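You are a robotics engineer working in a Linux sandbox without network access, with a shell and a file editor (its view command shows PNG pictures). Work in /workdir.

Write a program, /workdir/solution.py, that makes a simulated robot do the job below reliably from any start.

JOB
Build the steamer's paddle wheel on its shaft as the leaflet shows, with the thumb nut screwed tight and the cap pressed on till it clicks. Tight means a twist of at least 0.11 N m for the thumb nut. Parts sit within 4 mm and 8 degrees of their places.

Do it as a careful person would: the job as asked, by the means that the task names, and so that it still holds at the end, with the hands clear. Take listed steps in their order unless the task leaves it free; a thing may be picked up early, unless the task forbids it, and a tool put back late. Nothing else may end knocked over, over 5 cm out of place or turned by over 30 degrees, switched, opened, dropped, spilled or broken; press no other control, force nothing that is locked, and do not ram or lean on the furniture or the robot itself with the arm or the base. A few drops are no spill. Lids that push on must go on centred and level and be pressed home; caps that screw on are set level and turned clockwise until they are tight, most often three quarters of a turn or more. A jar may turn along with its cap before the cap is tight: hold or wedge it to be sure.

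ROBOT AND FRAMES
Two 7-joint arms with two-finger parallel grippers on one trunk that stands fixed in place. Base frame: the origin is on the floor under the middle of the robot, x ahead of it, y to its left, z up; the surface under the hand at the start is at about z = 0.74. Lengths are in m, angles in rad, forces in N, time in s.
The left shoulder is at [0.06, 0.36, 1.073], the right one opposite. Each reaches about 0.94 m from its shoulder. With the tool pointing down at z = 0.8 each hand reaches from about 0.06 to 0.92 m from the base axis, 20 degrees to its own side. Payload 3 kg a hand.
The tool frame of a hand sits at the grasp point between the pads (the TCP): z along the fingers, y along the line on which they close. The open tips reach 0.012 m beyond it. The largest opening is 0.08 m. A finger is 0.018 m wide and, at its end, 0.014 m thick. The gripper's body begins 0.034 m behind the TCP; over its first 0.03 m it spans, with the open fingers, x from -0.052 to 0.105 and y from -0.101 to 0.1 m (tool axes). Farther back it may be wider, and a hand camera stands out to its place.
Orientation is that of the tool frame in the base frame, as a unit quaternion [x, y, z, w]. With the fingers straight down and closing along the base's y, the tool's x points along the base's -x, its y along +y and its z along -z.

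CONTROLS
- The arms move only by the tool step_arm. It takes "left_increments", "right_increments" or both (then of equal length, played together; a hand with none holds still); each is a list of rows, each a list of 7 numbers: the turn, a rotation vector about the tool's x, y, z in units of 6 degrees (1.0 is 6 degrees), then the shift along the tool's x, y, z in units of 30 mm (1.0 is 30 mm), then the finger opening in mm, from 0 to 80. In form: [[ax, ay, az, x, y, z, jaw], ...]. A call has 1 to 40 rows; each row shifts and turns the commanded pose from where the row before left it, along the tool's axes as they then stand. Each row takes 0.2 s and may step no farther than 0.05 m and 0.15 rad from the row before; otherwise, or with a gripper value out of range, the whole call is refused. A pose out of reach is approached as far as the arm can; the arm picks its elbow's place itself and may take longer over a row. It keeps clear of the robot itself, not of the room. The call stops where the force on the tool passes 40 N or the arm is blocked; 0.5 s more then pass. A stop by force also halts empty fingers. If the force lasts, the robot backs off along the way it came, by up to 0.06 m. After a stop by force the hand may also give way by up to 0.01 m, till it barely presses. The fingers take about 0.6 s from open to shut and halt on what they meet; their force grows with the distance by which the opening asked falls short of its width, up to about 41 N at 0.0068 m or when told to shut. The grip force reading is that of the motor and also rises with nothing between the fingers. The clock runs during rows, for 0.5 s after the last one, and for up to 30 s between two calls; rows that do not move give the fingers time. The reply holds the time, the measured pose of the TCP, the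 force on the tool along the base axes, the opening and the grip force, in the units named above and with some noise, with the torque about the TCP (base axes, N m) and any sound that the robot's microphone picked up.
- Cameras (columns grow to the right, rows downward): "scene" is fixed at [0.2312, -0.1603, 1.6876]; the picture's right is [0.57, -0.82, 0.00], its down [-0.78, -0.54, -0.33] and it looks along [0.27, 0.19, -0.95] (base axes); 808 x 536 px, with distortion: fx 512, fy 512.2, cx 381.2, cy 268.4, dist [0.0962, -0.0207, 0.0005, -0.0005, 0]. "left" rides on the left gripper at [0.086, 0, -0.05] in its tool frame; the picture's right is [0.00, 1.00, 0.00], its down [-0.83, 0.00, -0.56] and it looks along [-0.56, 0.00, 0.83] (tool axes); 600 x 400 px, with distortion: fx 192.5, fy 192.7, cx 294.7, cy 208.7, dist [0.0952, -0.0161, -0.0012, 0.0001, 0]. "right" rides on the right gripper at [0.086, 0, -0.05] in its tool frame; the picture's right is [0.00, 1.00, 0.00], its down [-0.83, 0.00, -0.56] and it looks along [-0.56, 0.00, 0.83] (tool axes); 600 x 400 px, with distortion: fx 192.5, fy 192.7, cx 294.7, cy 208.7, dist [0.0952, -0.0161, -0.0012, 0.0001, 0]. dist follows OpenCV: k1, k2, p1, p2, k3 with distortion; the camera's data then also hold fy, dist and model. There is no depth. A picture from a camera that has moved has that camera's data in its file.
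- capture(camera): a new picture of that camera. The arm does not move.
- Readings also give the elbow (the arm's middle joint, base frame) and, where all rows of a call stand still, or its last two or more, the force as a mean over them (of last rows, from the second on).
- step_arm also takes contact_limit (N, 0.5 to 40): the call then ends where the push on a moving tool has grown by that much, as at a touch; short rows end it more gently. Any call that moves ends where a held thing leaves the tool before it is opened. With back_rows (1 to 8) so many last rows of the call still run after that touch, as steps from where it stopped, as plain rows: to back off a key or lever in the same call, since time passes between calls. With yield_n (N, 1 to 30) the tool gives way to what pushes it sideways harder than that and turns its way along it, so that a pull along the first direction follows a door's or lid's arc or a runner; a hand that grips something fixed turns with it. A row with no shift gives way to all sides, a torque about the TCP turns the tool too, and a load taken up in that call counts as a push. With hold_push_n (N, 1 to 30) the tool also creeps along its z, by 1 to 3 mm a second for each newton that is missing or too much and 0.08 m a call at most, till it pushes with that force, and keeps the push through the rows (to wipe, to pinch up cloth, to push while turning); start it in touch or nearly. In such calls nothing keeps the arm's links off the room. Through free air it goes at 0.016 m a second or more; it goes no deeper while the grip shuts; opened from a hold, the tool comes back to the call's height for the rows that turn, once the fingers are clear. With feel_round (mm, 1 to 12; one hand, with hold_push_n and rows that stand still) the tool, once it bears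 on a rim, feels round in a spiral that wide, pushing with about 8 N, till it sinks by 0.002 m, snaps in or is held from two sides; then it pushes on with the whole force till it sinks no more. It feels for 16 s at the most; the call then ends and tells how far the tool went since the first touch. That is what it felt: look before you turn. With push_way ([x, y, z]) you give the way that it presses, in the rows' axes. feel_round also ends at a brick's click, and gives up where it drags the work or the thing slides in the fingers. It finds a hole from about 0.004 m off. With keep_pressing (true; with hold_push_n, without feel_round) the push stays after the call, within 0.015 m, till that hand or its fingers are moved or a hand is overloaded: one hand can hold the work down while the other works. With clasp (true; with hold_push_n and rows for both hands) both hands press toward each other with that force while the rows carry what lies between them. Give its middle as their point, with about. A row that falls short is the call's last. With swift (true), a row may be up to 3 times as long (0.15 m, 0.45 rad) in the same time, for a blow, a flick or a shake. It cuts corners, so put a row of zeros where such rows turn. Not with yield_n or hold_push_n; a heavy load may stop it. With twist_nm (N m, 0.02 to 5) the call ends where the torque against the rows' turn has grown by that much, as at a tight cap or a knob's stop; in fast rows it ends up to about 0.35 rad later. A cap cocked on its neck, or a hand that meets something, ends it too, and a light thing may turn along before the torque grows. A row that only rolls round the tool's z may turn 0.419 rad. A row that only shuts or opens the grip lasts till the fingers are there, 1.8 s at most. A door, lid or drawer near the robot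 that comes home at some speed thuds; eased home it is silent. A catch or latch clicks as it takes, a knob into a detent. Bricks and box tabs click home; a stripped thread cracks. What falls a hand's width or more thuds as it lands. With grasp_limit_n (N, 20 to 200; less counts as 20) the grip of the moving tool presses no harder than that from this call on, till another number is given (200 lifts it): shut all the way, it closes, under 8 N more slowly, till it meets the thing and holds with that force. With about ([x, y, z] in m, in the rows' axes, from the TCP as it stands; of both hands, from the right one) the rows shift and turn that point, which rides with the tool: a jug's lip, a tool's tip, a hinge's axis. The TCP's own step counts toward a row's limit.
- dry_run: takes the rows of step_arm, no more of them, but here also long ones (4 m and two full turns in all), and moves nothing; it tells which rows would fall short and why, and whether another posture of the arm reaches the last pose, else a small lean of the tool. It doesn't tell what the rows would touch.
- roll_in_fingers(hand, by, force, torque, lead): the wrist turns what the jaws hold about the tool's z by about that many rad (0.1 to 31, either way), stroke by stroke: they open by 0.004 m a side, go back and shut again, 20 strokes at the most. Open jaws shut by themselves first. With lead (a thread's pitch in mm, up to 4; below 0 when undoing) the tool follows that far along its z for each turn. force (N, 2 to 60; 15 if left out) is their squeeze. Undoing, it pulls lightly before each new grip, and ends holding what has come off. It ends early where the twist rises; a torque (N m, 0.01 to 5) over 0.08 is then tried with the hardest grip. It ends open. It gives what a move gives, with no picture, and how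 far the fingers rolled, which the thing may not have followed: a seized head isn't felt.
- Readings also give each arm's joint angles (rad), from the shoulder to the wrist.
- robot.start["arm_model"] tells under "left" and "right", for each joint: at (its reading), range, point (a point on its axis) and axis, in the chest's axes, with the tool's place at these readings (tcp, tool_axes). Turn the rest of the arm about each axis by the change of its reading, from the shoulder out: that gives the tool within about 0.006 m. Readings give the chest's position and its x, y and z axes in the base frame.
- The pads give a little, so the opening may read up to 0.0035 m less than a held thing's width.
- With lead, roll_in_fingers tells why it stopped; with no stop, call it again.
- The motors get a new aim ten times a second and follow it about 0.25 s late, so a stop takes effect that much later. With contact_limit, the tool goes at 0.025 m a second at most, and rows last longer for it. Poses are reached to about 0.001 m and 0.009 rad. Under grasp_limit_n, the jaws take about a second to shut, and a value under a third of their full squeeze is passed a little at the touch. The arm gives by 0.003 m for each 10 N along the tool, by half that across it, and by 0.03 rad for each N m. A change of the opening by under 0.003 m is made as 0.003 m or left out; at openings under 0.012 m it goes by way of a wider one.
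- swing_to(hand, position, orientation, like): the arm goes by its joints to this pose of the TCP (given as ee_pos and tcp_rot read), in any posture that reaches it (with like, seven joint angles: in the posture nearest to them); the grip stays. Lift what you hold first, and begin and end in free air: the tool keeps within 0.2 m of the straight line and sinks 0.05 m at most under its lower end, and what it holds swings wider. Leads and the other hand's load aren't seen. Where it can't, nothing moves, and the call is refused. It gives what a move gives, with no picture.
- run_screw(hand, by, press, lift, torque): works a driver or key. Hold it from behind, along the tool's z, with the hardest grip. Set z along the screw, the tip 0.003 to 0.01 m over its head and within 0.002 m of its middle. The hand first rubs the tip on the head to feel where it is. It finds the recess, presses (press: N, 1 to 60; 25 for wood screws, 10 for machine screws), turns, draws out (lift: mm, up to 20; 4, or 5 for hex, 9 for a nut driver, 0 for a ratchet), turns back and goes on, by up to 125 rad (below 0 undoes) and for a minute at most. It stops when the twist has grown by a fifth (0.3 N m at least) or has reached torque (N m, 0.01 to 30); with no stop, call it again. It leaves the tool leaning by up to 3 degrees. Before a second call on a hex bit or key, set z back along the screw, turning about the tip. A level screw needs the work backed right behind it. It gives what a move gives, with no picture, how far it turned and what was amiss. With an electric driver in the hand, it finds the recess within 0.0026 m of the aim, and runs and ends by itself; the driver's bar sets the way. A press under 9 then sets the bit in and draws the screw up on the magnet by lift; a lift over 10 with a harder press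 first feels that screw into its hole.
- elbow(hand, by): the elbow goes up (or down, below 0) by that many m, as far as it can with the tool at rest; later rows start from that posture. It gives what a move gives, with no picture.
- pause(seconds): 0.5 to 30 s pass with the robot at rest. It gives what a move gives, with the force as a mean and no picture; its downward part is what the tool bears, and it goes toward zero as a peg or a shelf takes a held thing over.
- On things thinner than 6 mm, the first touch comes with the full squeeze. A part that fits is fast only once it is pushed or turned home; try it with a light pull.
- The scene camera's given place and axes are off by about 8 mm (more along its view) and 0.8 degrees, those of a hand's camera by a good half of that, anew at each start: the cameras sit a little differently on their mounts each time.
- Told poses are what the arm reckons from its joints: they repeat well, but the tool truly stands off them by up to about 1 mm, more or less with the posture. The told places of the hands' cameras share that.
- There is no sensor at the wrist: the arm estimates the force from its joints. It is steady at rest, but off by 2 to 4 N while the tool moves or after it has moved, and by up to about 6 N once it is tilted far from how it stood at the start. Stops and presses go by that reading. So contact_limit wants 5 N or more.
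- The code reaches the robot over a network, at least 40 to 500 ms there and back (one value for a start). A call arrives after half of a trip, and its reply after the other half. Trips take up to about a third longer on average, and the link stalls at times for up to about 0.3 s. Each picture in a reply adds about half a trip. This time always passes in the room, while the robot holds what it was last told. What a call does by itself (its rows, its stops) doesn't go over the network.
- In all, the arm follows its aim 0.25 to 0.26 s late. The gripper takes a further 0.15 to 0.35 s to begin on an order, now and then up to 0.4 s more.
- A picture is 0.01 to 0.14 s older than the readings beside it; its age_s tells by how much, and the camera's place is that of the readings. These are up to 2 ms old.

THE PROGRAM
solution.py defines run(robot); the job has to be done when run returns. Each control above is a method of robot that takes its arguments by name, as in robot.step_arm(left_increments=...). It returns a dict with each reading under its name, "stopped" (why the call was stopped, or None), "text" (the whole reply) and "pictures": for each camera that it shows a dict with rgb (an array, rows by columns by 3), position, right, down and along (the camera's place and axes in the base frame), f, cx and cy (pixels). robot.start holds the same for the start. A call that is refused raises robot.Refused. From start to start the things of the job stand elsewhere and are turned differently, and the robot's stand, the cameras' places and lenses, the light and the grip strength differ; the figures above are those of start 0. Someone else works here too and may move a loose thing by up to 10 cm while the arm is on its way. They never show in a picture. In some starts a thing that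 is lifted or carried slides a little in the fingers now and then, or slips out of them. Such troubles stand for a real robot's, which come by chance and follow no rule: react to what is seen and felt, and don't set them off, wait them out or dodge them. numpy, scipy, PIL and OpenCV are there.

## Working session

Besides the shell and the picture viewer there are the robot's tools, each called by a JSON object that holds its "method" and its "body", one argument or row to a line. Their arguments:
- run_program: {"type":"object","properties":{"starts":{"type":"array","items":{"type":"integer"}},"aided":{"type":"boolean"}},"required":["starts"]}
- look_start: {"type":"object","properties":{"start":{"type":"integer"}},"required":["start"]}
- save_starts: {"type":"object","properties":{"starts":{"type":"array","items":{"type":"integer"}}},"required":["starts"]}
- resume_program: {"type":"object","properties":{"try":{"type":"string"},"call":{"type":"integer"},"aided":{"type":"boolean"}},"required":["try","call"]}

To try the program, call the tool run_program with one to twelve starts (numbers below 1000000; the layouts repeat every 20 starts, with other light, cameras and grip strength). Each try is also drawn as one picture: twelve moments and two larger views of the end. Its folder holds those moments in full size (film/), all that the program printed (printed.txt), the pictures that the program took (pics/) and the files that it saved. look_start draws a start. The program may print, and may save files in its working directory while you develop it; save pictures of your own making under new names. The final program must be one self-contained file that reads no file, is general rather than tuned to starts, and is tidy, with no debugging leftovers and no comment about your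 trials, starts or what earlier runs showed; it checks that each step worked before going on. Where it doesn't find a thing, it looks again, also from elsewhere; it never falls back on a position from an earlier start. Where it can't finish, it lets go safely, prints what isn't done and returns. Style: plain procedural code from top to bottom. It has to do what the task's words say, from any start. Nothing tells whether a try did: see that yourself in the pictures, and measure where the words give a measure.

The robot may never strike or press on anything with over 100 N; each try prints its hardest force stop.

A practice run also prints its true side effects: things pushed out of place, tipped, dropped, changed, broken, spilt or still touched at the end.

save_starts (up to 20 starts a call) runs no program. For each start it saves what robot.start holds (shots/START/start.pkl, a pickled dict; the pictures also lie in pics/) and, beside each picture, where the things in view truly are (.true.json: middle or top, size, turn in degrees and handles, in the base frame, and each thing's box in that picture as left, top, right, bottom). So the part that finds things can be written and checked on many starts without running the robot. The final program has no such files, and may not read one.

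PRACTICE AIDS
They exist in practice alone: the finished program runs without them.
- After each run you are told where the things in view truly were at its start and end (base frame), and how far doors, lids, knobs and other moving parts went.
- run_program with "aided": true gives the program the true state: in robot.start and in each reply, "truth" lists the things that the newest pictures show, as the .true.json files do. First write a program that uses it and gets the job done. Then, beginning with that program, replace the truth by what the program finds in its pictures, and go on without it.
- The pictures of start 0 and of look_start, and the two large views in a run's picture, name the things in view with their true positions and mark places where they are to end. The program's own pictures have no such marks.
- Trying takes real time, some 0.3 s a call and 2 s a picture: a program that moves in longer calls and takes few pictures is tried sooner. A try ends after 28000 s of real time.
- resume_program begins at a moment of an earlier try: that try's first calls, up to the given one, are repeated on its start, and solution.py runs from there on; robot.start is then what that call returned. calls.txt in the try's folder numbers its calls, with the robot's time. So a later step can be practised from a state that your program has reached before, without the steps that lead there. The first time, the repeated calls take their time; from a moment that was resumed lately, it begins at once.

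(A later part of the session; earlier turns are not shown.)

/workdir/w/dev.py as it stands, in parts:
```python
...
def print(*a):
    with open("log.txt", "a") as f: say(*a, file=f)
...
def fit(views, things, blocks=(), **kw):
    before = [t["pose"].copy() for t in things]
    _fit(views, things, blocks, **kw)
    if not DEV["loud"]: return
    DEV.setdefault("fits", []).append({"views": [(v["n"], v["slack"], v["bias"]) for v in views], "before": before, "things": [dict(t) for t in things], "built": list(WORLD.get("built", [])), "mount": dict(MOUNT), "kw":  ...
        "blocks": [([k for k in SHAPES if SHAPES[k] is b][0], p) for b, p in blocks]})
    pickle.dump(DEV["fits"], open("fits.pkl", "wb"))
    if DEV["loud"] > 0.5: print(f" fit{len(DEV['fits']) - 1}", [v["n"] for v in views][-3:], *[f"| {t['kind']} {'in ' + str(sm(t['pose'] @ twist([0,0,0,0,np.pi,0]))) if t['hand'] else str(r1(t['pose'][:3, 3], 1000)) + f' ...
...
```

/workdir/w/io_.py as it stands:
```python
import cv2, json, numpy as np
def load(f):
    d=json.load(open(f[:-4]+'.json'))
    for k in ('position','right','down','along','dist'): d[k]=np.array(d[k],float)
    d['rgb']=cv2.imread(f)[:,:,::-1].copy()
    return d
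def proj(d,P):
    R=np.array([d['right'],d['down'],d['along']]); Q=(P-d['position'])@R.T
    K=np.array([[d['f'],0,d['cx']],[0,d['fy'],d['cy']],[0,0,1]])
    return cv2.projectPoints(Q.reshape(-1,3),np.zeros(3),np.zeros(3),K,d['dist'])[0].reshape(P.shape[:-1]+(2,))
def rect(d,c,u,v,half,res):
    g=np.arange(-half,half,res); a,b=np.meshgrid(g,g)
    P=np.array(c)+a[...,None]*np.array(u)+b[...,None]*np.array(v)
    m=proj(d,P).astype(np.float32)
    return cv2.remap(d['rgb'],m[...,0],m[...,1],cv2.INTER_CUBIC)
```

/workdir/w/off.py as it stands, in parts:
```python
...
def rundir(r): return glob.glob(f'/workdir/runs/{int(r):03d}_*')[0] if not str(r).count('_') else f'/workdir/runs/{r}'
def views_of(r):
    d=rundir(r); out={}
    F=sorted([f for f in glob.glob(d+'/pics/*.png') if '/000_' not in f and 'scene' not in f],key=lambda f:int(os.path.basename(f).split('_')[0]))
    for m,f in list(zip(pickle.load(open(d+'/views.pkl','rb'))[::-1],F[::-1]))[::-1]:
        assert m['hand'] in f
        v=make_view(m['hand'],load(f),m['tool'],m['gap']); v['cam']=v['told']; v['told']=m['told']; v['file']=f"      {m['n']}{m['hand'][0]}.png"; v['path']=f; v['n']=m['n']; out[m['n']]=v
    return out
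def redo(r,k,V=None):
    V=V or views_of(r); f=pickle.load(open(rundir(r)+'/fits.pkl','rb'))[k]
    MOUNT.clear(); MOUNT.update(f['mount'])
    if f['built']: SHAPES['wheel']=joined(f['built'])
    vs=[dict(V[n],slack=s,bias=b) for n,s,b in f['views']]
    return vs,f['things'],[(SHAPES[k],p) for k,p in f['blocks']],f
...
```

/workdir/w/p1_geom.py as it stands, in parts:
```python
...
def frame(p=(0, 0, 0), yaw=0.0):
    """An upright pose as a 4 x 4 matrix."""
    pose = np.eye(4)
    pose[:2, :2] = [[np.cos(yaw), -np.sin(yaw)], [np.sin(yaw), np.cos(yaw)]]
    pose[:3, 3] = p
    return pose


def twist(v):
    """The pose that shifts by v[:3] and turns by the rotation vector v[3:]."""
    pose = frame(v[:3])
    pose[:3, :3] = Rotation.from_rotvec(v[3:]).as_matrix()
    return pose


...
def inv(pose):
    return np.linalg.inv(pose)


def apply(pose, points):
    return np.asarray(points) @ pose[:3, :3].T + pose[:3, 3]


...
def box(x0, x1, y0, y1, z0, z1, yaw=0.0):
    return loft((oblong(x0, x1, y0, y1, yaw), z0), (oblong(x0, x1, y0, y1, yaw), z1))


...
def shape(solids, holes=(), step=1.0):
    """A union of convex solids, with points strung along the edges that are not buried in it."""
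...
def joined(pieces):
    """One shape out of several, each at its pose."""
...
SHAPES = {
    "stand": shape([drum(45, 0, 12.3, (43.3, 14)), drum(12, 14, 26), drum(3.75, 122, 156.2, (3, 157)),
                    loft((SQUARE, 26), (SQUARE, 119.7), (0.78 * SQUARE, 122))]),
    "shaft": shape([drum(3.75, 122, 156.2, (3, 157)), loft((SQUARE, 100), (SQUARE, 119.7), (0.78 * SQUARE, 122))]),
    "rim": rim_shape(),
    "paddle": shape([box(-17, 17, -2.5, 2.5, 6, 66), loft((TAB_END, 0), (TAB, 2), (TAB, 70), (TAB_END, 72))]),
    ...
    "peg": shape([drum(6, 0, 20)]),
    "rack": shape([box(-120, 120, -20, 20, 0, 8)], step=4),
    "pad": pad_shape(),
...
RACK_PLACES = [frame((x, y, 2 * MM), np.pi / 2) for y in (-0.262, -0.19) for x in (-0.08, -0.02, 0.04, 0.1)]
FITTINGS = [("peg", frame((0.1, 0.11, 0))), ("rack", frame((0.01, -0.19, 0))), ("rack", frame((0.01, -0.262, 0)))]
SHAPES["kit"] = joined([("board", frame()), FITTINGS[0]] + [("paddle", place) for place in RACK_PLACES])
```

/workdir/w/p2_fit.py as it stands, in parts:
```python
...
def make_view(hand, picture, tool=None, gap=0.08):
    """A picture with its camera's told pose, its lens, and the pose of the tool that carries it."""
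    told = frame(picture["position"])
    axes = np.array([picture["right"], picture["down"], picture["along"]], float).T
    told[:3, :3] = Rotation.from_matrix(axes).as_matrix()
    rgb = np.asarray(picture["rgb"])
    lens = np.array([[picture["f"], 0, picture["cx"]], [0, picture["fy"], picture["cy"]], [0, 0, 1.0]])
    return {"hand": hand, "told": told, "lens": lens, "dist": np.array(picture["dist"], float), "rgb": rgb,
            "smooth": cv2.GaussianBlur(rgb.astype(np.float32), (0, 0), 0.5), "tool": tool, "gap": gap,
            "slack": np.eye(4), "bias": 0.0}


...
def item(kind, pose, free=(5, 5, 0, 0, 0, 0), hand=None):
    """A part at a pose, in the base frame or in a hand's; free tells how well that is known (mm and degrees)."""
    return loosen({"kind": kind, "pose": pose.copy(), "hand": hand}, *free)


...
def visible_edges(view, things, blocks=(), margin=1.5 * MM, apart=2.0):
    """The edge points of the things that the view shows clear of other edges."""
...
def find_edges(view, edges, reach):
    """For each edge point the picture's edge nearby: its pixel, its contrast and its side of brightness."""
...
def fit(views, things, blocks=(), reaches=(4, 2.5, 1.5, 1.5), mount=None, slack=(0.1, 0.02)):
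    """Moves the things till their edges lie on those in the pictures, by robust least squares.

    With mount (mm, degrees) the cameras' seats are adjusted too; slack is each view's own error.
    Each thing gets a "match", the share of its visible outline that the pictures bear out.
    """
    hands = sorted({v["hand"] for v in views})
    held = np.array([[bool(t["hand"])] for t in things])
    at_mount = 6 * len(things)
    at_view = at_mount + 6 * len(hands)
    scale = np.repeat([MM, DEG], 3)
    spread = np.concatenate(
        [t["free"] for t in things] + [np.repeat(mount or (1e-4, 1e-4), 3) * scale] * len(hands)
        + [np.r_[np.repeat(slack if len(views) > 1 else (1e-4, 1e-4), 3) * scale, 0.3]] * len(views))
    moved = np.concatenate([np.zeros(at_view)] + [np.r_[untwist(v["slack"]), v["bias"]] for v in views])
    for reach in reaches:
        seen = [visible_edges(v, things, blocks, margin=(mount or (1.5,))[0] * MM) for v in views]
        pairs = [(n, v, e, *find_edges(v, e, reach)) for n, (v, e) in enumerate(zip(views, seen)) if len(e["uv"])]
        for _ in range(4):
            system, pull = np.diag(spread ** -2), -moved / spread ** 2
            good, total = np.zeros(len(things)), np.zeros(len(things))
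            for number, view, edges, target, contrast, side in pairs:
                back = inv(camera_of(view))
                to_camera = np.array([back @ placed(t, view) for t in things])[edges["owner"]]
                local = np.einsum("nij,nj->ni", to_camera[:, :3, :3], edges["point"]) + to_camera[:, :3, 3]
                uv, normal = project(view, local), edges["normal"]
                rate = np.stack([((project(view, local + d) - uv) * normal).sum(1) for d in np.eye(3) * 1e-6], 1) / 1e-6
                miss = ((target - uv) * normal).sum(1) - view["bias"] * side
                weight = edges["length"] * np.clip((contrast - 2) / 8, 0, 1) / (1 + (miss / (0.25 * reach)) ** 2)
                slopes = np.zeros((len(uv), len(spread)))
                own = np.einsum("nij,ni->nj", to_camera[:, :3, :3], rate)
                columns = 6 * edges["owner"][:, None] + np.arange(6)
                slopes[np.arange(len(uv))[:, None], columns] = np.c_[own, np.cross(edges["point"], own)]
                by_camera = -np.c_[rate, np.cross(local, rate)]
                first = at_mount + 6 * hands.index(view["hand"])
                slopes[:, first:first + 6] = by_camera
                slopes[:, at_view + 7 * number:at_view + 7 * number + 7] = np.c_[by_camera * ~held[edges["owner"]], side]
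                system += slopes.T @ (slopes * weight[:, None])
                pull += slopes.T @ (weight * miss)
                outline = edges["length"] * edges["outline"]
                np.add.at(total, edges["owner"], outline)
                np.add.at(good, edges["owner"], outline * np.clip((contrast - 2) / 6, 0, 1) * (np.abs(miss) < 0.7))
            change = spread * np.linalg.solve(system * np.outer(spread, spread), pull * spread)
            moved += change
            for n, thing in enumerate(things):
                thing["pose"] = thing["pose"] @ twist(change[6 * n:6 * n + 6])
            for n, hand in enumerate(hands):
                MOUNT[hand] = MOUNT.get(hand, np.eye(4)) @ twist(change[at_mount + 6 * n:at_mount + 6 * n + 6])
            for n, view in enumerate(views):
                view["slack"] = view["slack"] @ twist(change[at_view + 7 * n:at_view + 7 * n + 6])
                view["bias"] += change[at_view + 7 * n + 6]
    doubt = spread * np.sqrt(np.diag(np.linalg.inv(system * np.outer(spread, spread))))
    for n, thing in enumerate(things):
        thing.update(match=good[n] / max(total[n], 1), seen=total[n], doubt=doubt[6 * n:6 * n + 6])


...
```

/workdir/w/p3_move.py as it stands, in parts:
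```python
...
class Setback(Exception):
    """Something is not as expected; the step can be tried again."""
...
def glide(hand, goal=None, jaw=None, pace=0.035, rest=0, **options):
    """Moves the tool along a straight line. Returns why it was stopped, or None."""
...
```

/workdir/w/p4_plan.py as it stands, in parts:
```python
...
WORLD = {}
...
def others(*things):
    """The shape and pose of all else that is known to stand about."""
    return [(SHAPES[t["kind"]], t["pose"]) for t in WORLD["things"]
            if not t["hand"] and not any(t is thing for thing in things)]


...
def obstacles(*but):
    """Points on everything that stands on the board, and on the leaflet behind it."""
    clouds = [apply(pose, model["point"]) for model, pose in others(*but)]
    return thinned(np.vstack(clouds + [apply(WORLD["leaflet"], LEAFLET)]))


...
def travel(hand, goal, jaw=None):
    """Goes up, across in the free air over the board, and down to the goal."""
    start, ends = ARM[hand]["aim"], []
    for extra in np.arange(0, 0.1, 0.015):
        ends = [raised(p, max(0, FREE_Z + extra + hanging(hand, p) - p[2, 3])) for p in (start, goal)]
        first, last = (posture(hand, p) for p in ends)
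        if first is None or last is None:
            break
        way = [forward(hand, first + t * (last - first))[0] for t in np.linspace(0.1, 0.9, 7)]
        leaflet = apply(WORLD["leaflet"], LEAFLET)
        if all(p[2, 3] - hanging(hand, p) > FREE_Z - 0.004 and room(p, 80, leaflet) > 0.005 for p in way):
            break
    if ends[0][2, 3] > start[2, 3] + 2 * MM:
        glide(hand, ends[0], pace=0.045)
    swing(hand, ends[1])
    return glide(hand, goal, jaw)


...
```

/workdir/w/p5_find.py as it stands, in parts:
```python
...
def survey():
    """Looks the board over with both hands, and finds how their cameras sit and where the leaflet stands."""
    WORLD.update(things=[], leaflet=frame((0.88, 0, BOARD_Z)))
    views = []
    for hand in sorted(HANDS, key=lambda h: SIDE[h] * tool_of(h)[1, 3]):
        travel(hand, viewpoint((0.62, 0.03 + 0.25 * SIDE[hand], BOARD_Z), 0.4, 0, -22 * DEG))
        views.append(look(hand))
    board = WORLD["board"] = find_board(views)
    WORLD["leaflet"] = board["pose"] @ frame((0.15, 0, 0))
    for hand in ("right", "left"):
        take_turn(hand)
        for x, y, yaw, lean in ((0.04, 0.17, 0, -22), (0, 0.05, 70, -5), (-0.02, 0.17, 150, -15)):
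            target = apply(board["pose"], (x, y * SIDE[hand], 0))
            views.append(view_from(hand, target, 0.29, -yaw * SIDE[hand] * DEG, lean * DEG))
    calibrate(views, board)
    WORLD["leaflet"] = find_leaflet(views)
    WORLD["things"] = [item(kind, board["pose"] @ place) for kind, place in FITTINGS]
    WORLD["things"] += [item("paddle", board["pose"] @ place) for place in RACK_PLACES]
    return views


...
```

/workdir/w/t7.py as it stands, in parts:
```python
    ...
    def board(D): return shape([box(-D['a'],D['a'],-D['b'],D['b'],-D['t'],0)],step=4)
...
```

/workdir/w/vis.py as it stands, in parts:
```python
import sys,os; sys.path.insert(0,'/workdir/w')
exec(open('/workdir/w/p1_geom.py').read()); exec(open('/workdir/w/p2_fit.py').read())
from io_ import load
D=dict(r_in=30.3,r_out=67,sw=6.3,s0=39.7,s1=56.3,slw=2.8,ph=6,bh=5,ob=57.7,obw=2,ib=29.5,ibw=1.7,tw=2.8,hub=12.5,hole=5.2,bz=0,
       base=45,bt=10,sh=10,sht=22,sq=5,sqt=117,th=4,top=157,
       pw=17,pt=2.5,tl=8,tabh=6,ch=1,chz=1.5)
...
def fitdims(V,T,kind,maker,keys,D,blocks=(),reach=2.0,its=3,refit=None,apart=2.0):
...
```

View /workdir/w/a.png

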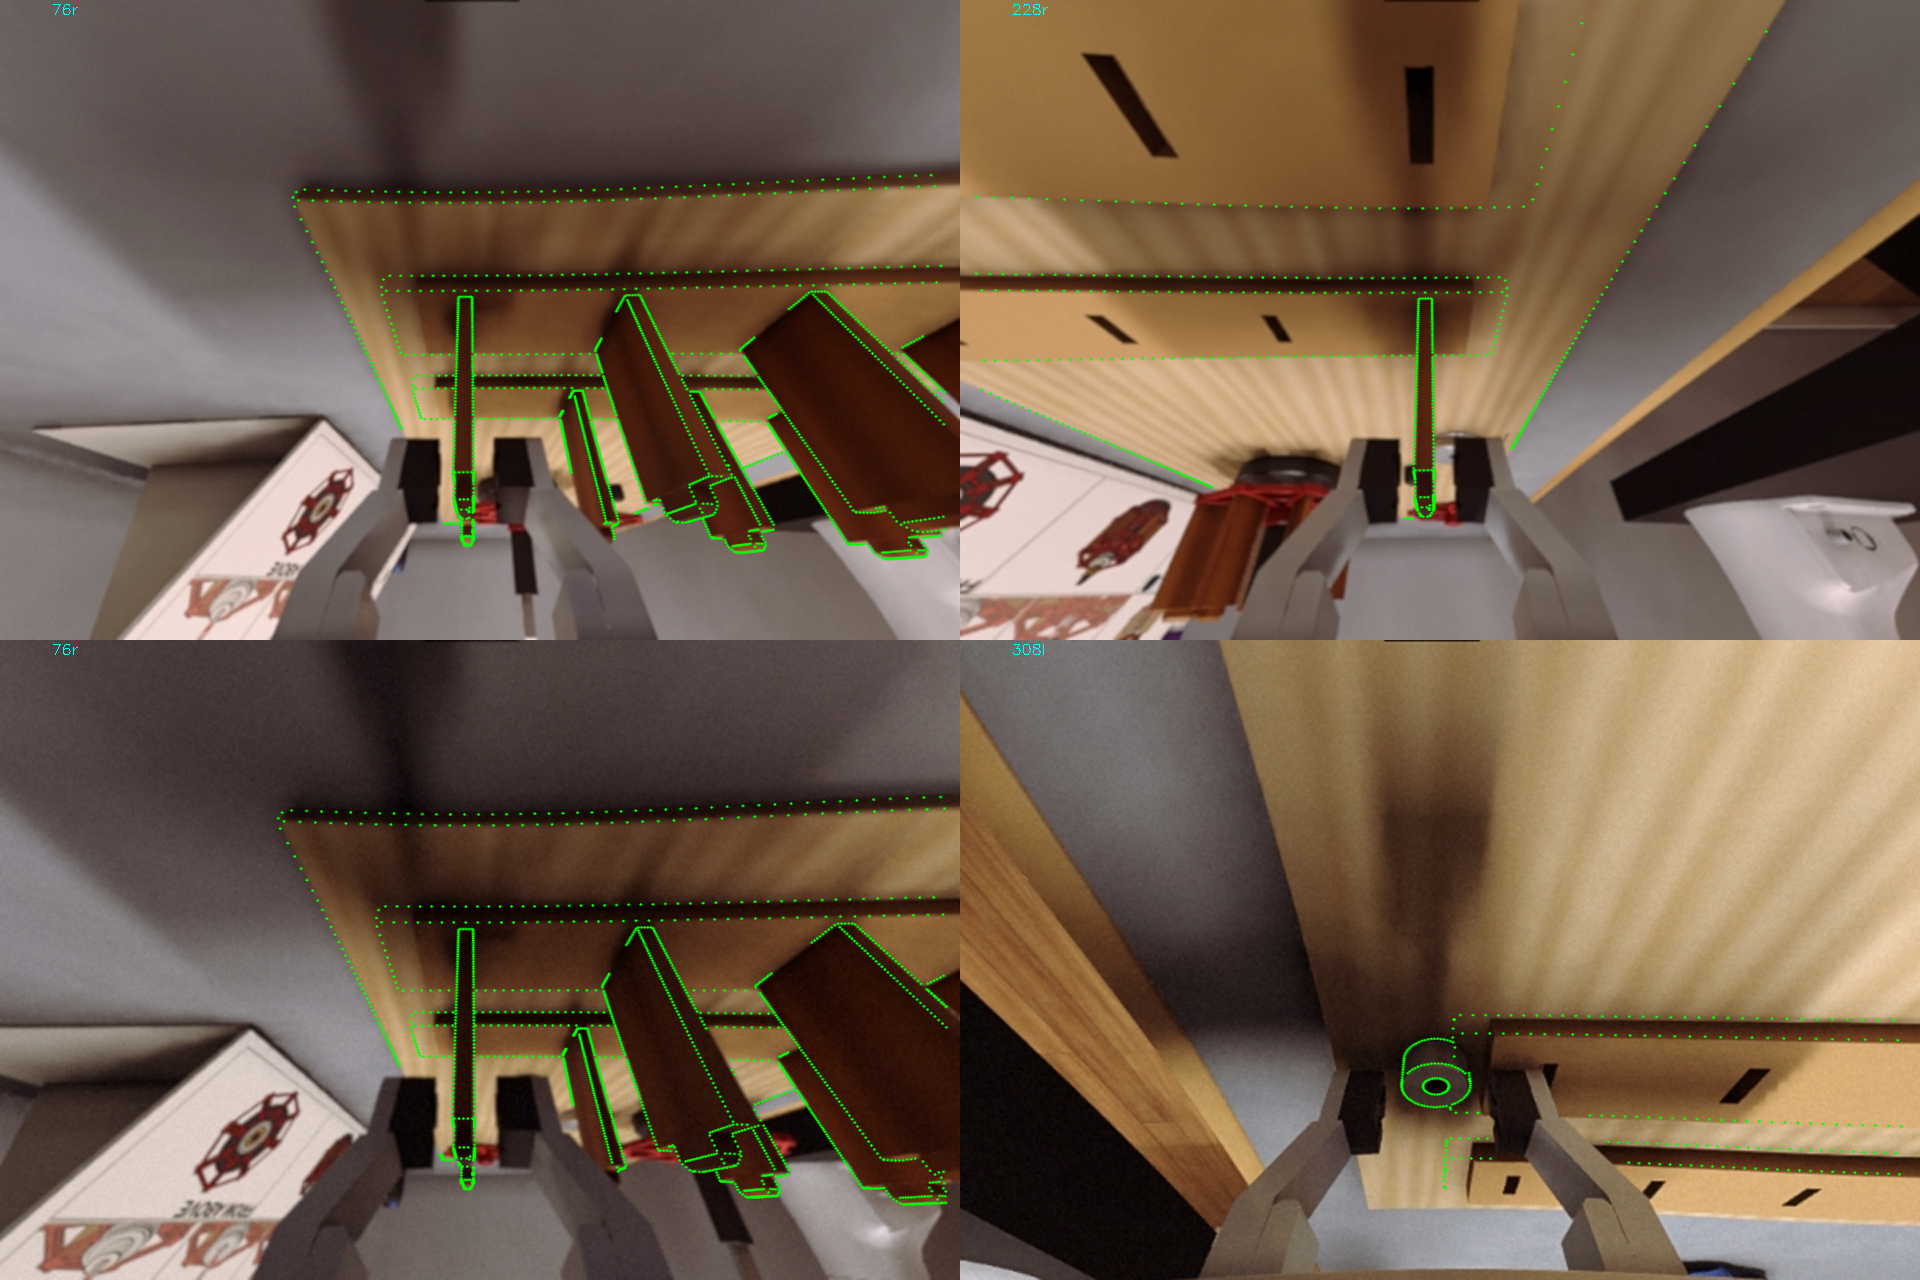

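```bash
cd /workdir/w; cat > t39.py <<'E'
from off import *
r='022_start12'; V=views_of(r); F=pickle.load(open(rundir(r)+'/fits.pkl','rb'))
arm,mount,world,*_=pickle.load(open(rundir(r)+'/state_stock.pkl','rb')); left=list(RACK_PLACES); B=world['board']['pose']
SHAPES['rack']=shape([box(-107,107,-20,20,0,8)],step=2)
VV=[];TT=[]
for k,f in enumerate(F):
    if f['things'][0]['kind']=='paddle' and len(f['things'])==1 and len(f['views'])==2:
        vs,things,blocks,_=redo(r,k,V); p=things[0]['pose']; n=np.argmin([np.linalg.norm((B@q-p)[:3,3]) for q in left])
        SHAPES['kit']=joined([('board',frame())]+FITTINGS[1:]+[('paddle',q) for q in left])
        kit=item('kit',B,(1.5,1.5,1,0,0,0.3)); fit(vs,[kit])
        for v in vs: VV.append(v); TT.append([item('rack',kit['pose']@q) for _,q in FITTINGS[1:]]+[item('paddle',kit['pose']@q) for q in left])
        left.pop(n)
fitdims(VV,TT,'rack',lambda D:shape([box(D['a'],D['b'],D['c'],D['d'],0,D['h'])],step=2),list('abcdh'),dict(a=-107,b=107,c=-20,d=20,h=8),reach=3)
# sleeve residuals with the pose from the pick
for r in ('022_start16','022_start19','022_start12','022_start7','020_start1'):
    V=views_of(r); F=pickle.load(open(rundir(r)+'/fits.pkl','rb'))
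    k=[k for k,f in enumerate(F) if len(f['things'])==2 and f['things'][1]['kind']=='sleeve' and f['things'][1]['hand']][0]
    vs,things,blocks,f=redo(r,k,V); things[1]['pose']=f['before'][1]; v=vs[0]; out=[]
    for g in (1,1.6,2.2):
        w=dict(v,smooth=cv2.GaussianBlur((255*(v['rgb']/255.)**g).astype(np.float32),(0,0),0.5))
        e=visible_edges(w,things,blocks); tg,c,side=find_edges(w,e,2.5); m=((tg-e['uv'])*e['normal']).sum(1)*side
        for o in (0,1):
            s=(e['owner']==o)&(c>6); out+=[f"{np.median(m[s]):5.2f}/{np.median(abs(m[s]-np.median(m[s]))):.2f}"]
        out+=['|']
    print(r,*out)
E
python3 t39.py
```

```text
{'a': -107.91, 'b': 108.31, 'c': -19.81, 'd': 19.88, 'h': 7.94} mad 0.226
{'a': -107.94, 'b': 108.33, 'c': -19.81, 'd': 19.88, 'h': 7.94} mad 0.14
{'a': -107.94, 'b': 108.33, 'c': -19.81, 'd': 19.88, 'h': 7.94} mad 0.14
022_start16  0.35/0.33 -0.56/0.14 |  0.42/0.32 -0.31/0.18 |  0.49/0.31 -0.14/0.19 |
022_start19  0.17/0.33 -0.39/0.59 |  0.28/0.35 -0.14/0.57 |  0.37/0.37 -0.03/0.55 |
022_start12  0.20/0.25 -0.52/0.71 |  0.29/0.26 -0.42/0.72 |  0.38/0.29 -0.37/0.72 |
022_start7  0.38/0.32 -0.34/0.17 |  0.44/0.35 -0.22/0.17 |  0.51/0.37 -0.14/0.17 |
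020_start1  0.27/0.32 -0.26/0.12 |  0.36/0.32 -0.13/0.09 |  0.42/0.33 -0.02/0.10 |
```

```bash
cd /workdir/w; grep -h -B1 "lowered" ../runs/02[02]_start*/log.txt | grep -v "^--" | paste - - | sed -E 's/.*F(\[[^]]*\]).*lowered/\1/' | awk '{printf "%s; ", $0} END {print ""}' | tr -s ' '; cat t17.py; cat ../runs/022_start12/printed.txt | tail -5
```

```text
[-0.2 -1.6 -0.6] rim 104.5 of 105.0; [-0.7 0. 0.1] sleeve 76.5 of 76.0; [2. 1.3 1.3] paddle 26.1 of 26.0; [0.8 0.4 1.4] paddle 25.9 of 26.0; [ 0.1 -0.6 -0.4] paddle 25.6 of 26.0; [ 1.2 -0.3 -0.2] paddle 25.9 of 26.0; [ 0.6 -0.2 0.5] paddle 26.4 of 26.0; [ 2.1 -1.6 0.2] paddle 26.9 of 26.0; [ 0.9 -0.7 1.5] paddle 26.1 of 26.0; [0. 0.2 0.9] paddle 26.6 of 26.0; [ 3.7 -2.8 2.5] rim 106.0 of 105.0; [ 0.6 -3.7 3.6] pulley 111.5 of 110.5; [ 1.7 -0.7 0.4] collar 121.9 of 122.0; [ 1.6 -0.2 2.1] nut 140.4 of 139.5; [-0.1 0.4 0.1] cap 149.3 of 149.5; [ 0.4 -2.3 6.1] rim 107.1 of 105.0; [1. 1.8 2.7] sleeve 77.6 of 76.0; [-0.4 -0.5 -0.4] paddle 27.1 of 26.8; [0.1 0.5 0.7] paddle 26.6 of 26.8; [-0.6 0.5 0.4] paddle 27.5 of 26.8; [-0.4 0.6 0.8] paddle 26.9 of 26.8; [-0.1 0.3 0. ] paddle 27.5 of 26.8; [-1.9 0.9 0.8] paddle 27.0 of 26.8; [ 0.1 -0.8 2.1] paddle 26.8 of 26.8; [-1. 0.8 -0.6] paddle 26.6 of 26.8; [-0.1 0.6 1.6] rim 104.4 of 105.0; [-3.3 1.4 3.4] pulley 111.1 of 110.5; [ 1.5 -2. 2.1] rim 105.6 of 105.0; [ 2. -0.4 -2.1] sleeve 103.1 of 76.0; [ 0.9 -1.2 -3.1] sleeve 105.2 of 76.0; [ 2.9 -3. 0.3] sleeve 108.2 of 76.0; [ 2.4 -0.9 -2. ] rim 117.3 of 105.0; [ 2.1 -3.7 -0.1] rim 105.3 of 105.0; [ 2.5 -2.5 0.7] sleeve 76.4 of 76.0; [-0.7 -2.7 5.8] paddle 29.0 of 26.8; [1.5 1.3 2.2] rim 105.5 of 105.0; [ 0. -0.2 0.6] sleeve 76.2 of 76.0; [-1.3 1. 1.8] paddle 25.9 of 26.8; [-1. 0.8 1.4] paddle 26.7 of 26.8; [-1.5 0.3 1.4] paddle 27.0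 of 26.8; [-0.1 0.4 -0.1] paddle 27.2 of 26.8; 
import off
from off import *
# feasibility of the whole job in the 20 layouts, by the planner alone
class R: pass
def setup(s):
    r=R(); r.start=pickle.load(open(f'/workdir/shots/{s}/start.pkl','rb')); wake(r); ARM['busy']='left'
    T=true_things(s); P=[t for t in T if t['kind']=='paddle']
    yaw=wrap(yaw_of(P[0]['pose'])+np.pi/2,np.pi); b=frame(np.r_[np.mean([p['pose'][:2,3] for p in P],0),BOARD_Z],yaw)@frame((-.01,.226,0))
    WORLD.update(board=item('kit',b),things=[item(k,b@p) for k,p in FITTINGS]+T,built=[('stand',np.eye(4))],leaflet=b@frame(({4:.225,16:.225,12:.225}.get(s,.195),0,0)),moved=np.eye(4))
    w=[t for t in T if t['kind']=='stand'][0]; w['kind']='wheel'; WORLD['wheel']=w; SHAPES['wheel']=joined(WORLD['built']); return len(P),len(T)
OUT=[]
class Stop(Exception): pass
_mw=move_wheel
def fake_turn(hand): ARM['busy']=hand; raise Stop
def move_wheel(goal):
    off.take_turn=fake_turn
    try: _mw(goal)
    except Stop: pass
    w=WORLD['wheel']; d=inv(w['pose'])@goal; OUT.append(f"MOVE({np.linalg.norm(d[:2,3])*1000:.0f},{yaw_of(d)/DEG:.0f})"); WORLD['moved']=WORLD['moved']@d; w['pose']=goal
def pick(part,hand,yaw,lean):
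    hard=effort(hand,grasp_pose(part,yaw,lean),GRIP[part['kind']][1]+12,obstacles(part)); ARM['busy']=hand
    if part['kind']=='paddle': part['pose']=frame(part['pose'][:3,3],yaw+np.pi)
    part.update(pose=inv(grasp_pose(part,yaw,lean))@part['pose'],hand=hand); OUT.append(f"{part['kind'][:2]}{hand[0].upper()}{hard:.0f}{'' if lean==0 or part['kind']=='paddle' else '+-'[int(lean<0)]}")
def lower(part,seat,depth):
    turn=plan_seat(part,seat); e=effort(part['hand'],raised(seat_pose(seat,turn),depth-seat[2,3])@inv(part['pose']),GRIP[part['kind']][1]+12,obstacles(WORLD['wheel'])); OUT[-1]+=f"/{e:.0f}"; return turn
off.move_wheel=move_wheel; off.pick=pick; off.lower=lower
off.screw_down=off.press_home=off.let_go=lambda *a:None
off.height_over_seat=lambda *a:0
if __name__=='__main__':
  for s in map(int,sys.argv[1:]):
    n=setup(s); OUT.clear(); t0=time.time()
    try:
        for name in STEPS: fit_part(name)
        put_back()
    except Unfinished as e: OUT.append('FAIL '+name+str(e))
    print(s,n,*OUT,round(time.time()-t0),flush=True)
STOP collar Setback('the fingers met something at the collar')
```

```bash
cd /workdir/w; mkdir -p old; cp p*.py old/; python3 - <<'E'
import re
def sub(f,a,b,n=1):
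    s=open(f).read(); assert s.count(a)>=1,(f,a); assert n==0 or s.count(a)==n,(f,a,s.count(a)); open(f,'w').write(s.replace(a,b))
sub('p1_geom.py','box(-120, 120, -20, 20, 0, 8)], step=4','box(-108, 108, -20, 20, 0, 8)], step=3')
sub('p1_geom.py','''SHAPES["kit"] = joined([("board", frame()), FITTINGS[0]] + [("paddle", place) for place in RACK_PLACES])''',
 '''FITTINGS += [("paddle", place) for place in RACK_PLACES]
SHAPES["kit"] = joined([("board", frame())] + FITTINGS)''')
sub('p2_fit.py','"bias": 0.0}','"bias": np.zeros(2)}')
sub('p2_fit.py','''    With mount (mm, degrees) the cameras' seats are adjusted too; slack is each view's own error.
''','''    With mount (mm, degrees) the cameras' seats are adjusted too; slack is each view's own error.
    Blur shifts edges toward their dark or bright side: each view has a bias for standing things and one for held ones.
''')
sub('p2_fit.py','* scale, 0.3]] * len(views))','* scale, 0.3, 0.5]] * len(views))')
sub('p2_fit.py','''                miss = ((target - uv) * normal).sum(1) - view["bias"] * side
''','''                in_hand = held[edges["owner"]]
                sides = side[:, None] * np.c_[~in_hand, in_hand]
                miss = ((target - uv) * normal).sum(1) - sides @ view["bias"]
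''')
sub('p2_fit.py','''slopes[:, at_view + 7 * number:at_view + 7 * number + 7] = np.c_[by_camera * ~held[edges["owner"]], side]''','''slopes[:, at_view + 8 * number:at_view + 8 * number + 8] = np.c_[by_camera * ~in_hand, sides]''')
sub('p2_fit.py','''                view["slack"] = view["slack"] @ twist(change[at_view + 7 * n:at_view + 7 * n + 6])
                view["bias"] += change[at_view + 7 * n + 6]
''','''                own = change[at_view + 8 * n:at_view + 8 * n + 8]
                view.update(slack=view["slack"] @ twist(own[:6]), bias=view["bias"] + own[6:])
''')
sub('p2_fit.py','''    doubt = spread * np.sqrt(np.diag(np.linalg.inv(system * np.outer(spread, spread))))
''','')
sub('p2_fit.py',', doubt=doubt[6 * n:6 * n + 6])',')')
sub('p4_plan.py','''apply(pose, model["point"]) for model, pose in others(*but)]''','''apply(pose, model["point"] * (1, share, 1)) for model, pose in others(*but) for share in (1, 0.33)]''')
sub('p4_plan.py','''    """Points on everything that''','''    """Points on and within everything that''')
sub('p4_plan.py','''    return glide(hand, goal, jaw)
''','''    if glide(hand, goal, jaw, contact_limit=12):
        raise Setback("the hand met something on its way down")
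''')
sub('p5_find.py','''    WORLD["things"] = [item(kind, board["pose"] @ place) for kind, place in FITTINGS]
    WORLD["things"] += [item("paddle", board["pose"] @ place) for place in RACK_PLACES]
''','''    WORLD["things"] = [dict(item(kind, board["pose"] @ place), place=place) for kind, place in FITTINGS]
''')
E
grep -n "doubt" p*.py dev.py; cat t28.py | head -40
```

```text
from off import *
import warnings; warnings.simplefilter('ignore')
S=pickle.load(open('surveys.pkl','rb'))
for h in HANDS: ARM[h]={'ground':BOARD_Z}
for name,(V,b,M,s) in S.items():
    MOUNT.update(M); WORLD.update(board=b,things=[item('paddle',b['pose']@p) for p in RACK_PLACES]+[item(k,b['pose']@p) for k,p in FITTINGS]); T=true_things(s); out=name[4:]+str(sm(inv(b['pose'])@find_leaflet(V))[[0,1,5]].round()); t0=time.time()
    SHAPES['wheel']=SHAPES['stand']
    for kind in ('wheel','rim','rim','sleeve','pulley','nut','collar','cap'):
        DEV['cands']=[]; p=locate(kind,V); tr=[t for t in T if t['kind']==kind.replace('wheel','stand')]
        out+=f" {kind[:3]} "+"/".join(f"{f['match']:.2f}"[1:] for _,f in DEV['cands'])
        if not p: out+=' NONE'; continue
        t=min(tr,key=lambda t:np.linalg.norm(t['pose'][:2,3]-p['pose'][:2,3]))
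        out+=f" e{np.linalg.norm(t['pose'][:2,3]-p['pose'][:2,3])*1000:.1f}"
        if kind in ('wheel','rim','pulley'): out+=f" y{wrap(yaw_of(p['pose'])-yaw_of(t['pose']),np.pi/2)/DEG:.0f} k{np.ptp(p['k']):.2f}"
        WORLD['things'].append(p)
    print(out,round(time.time()-t0,1))
```

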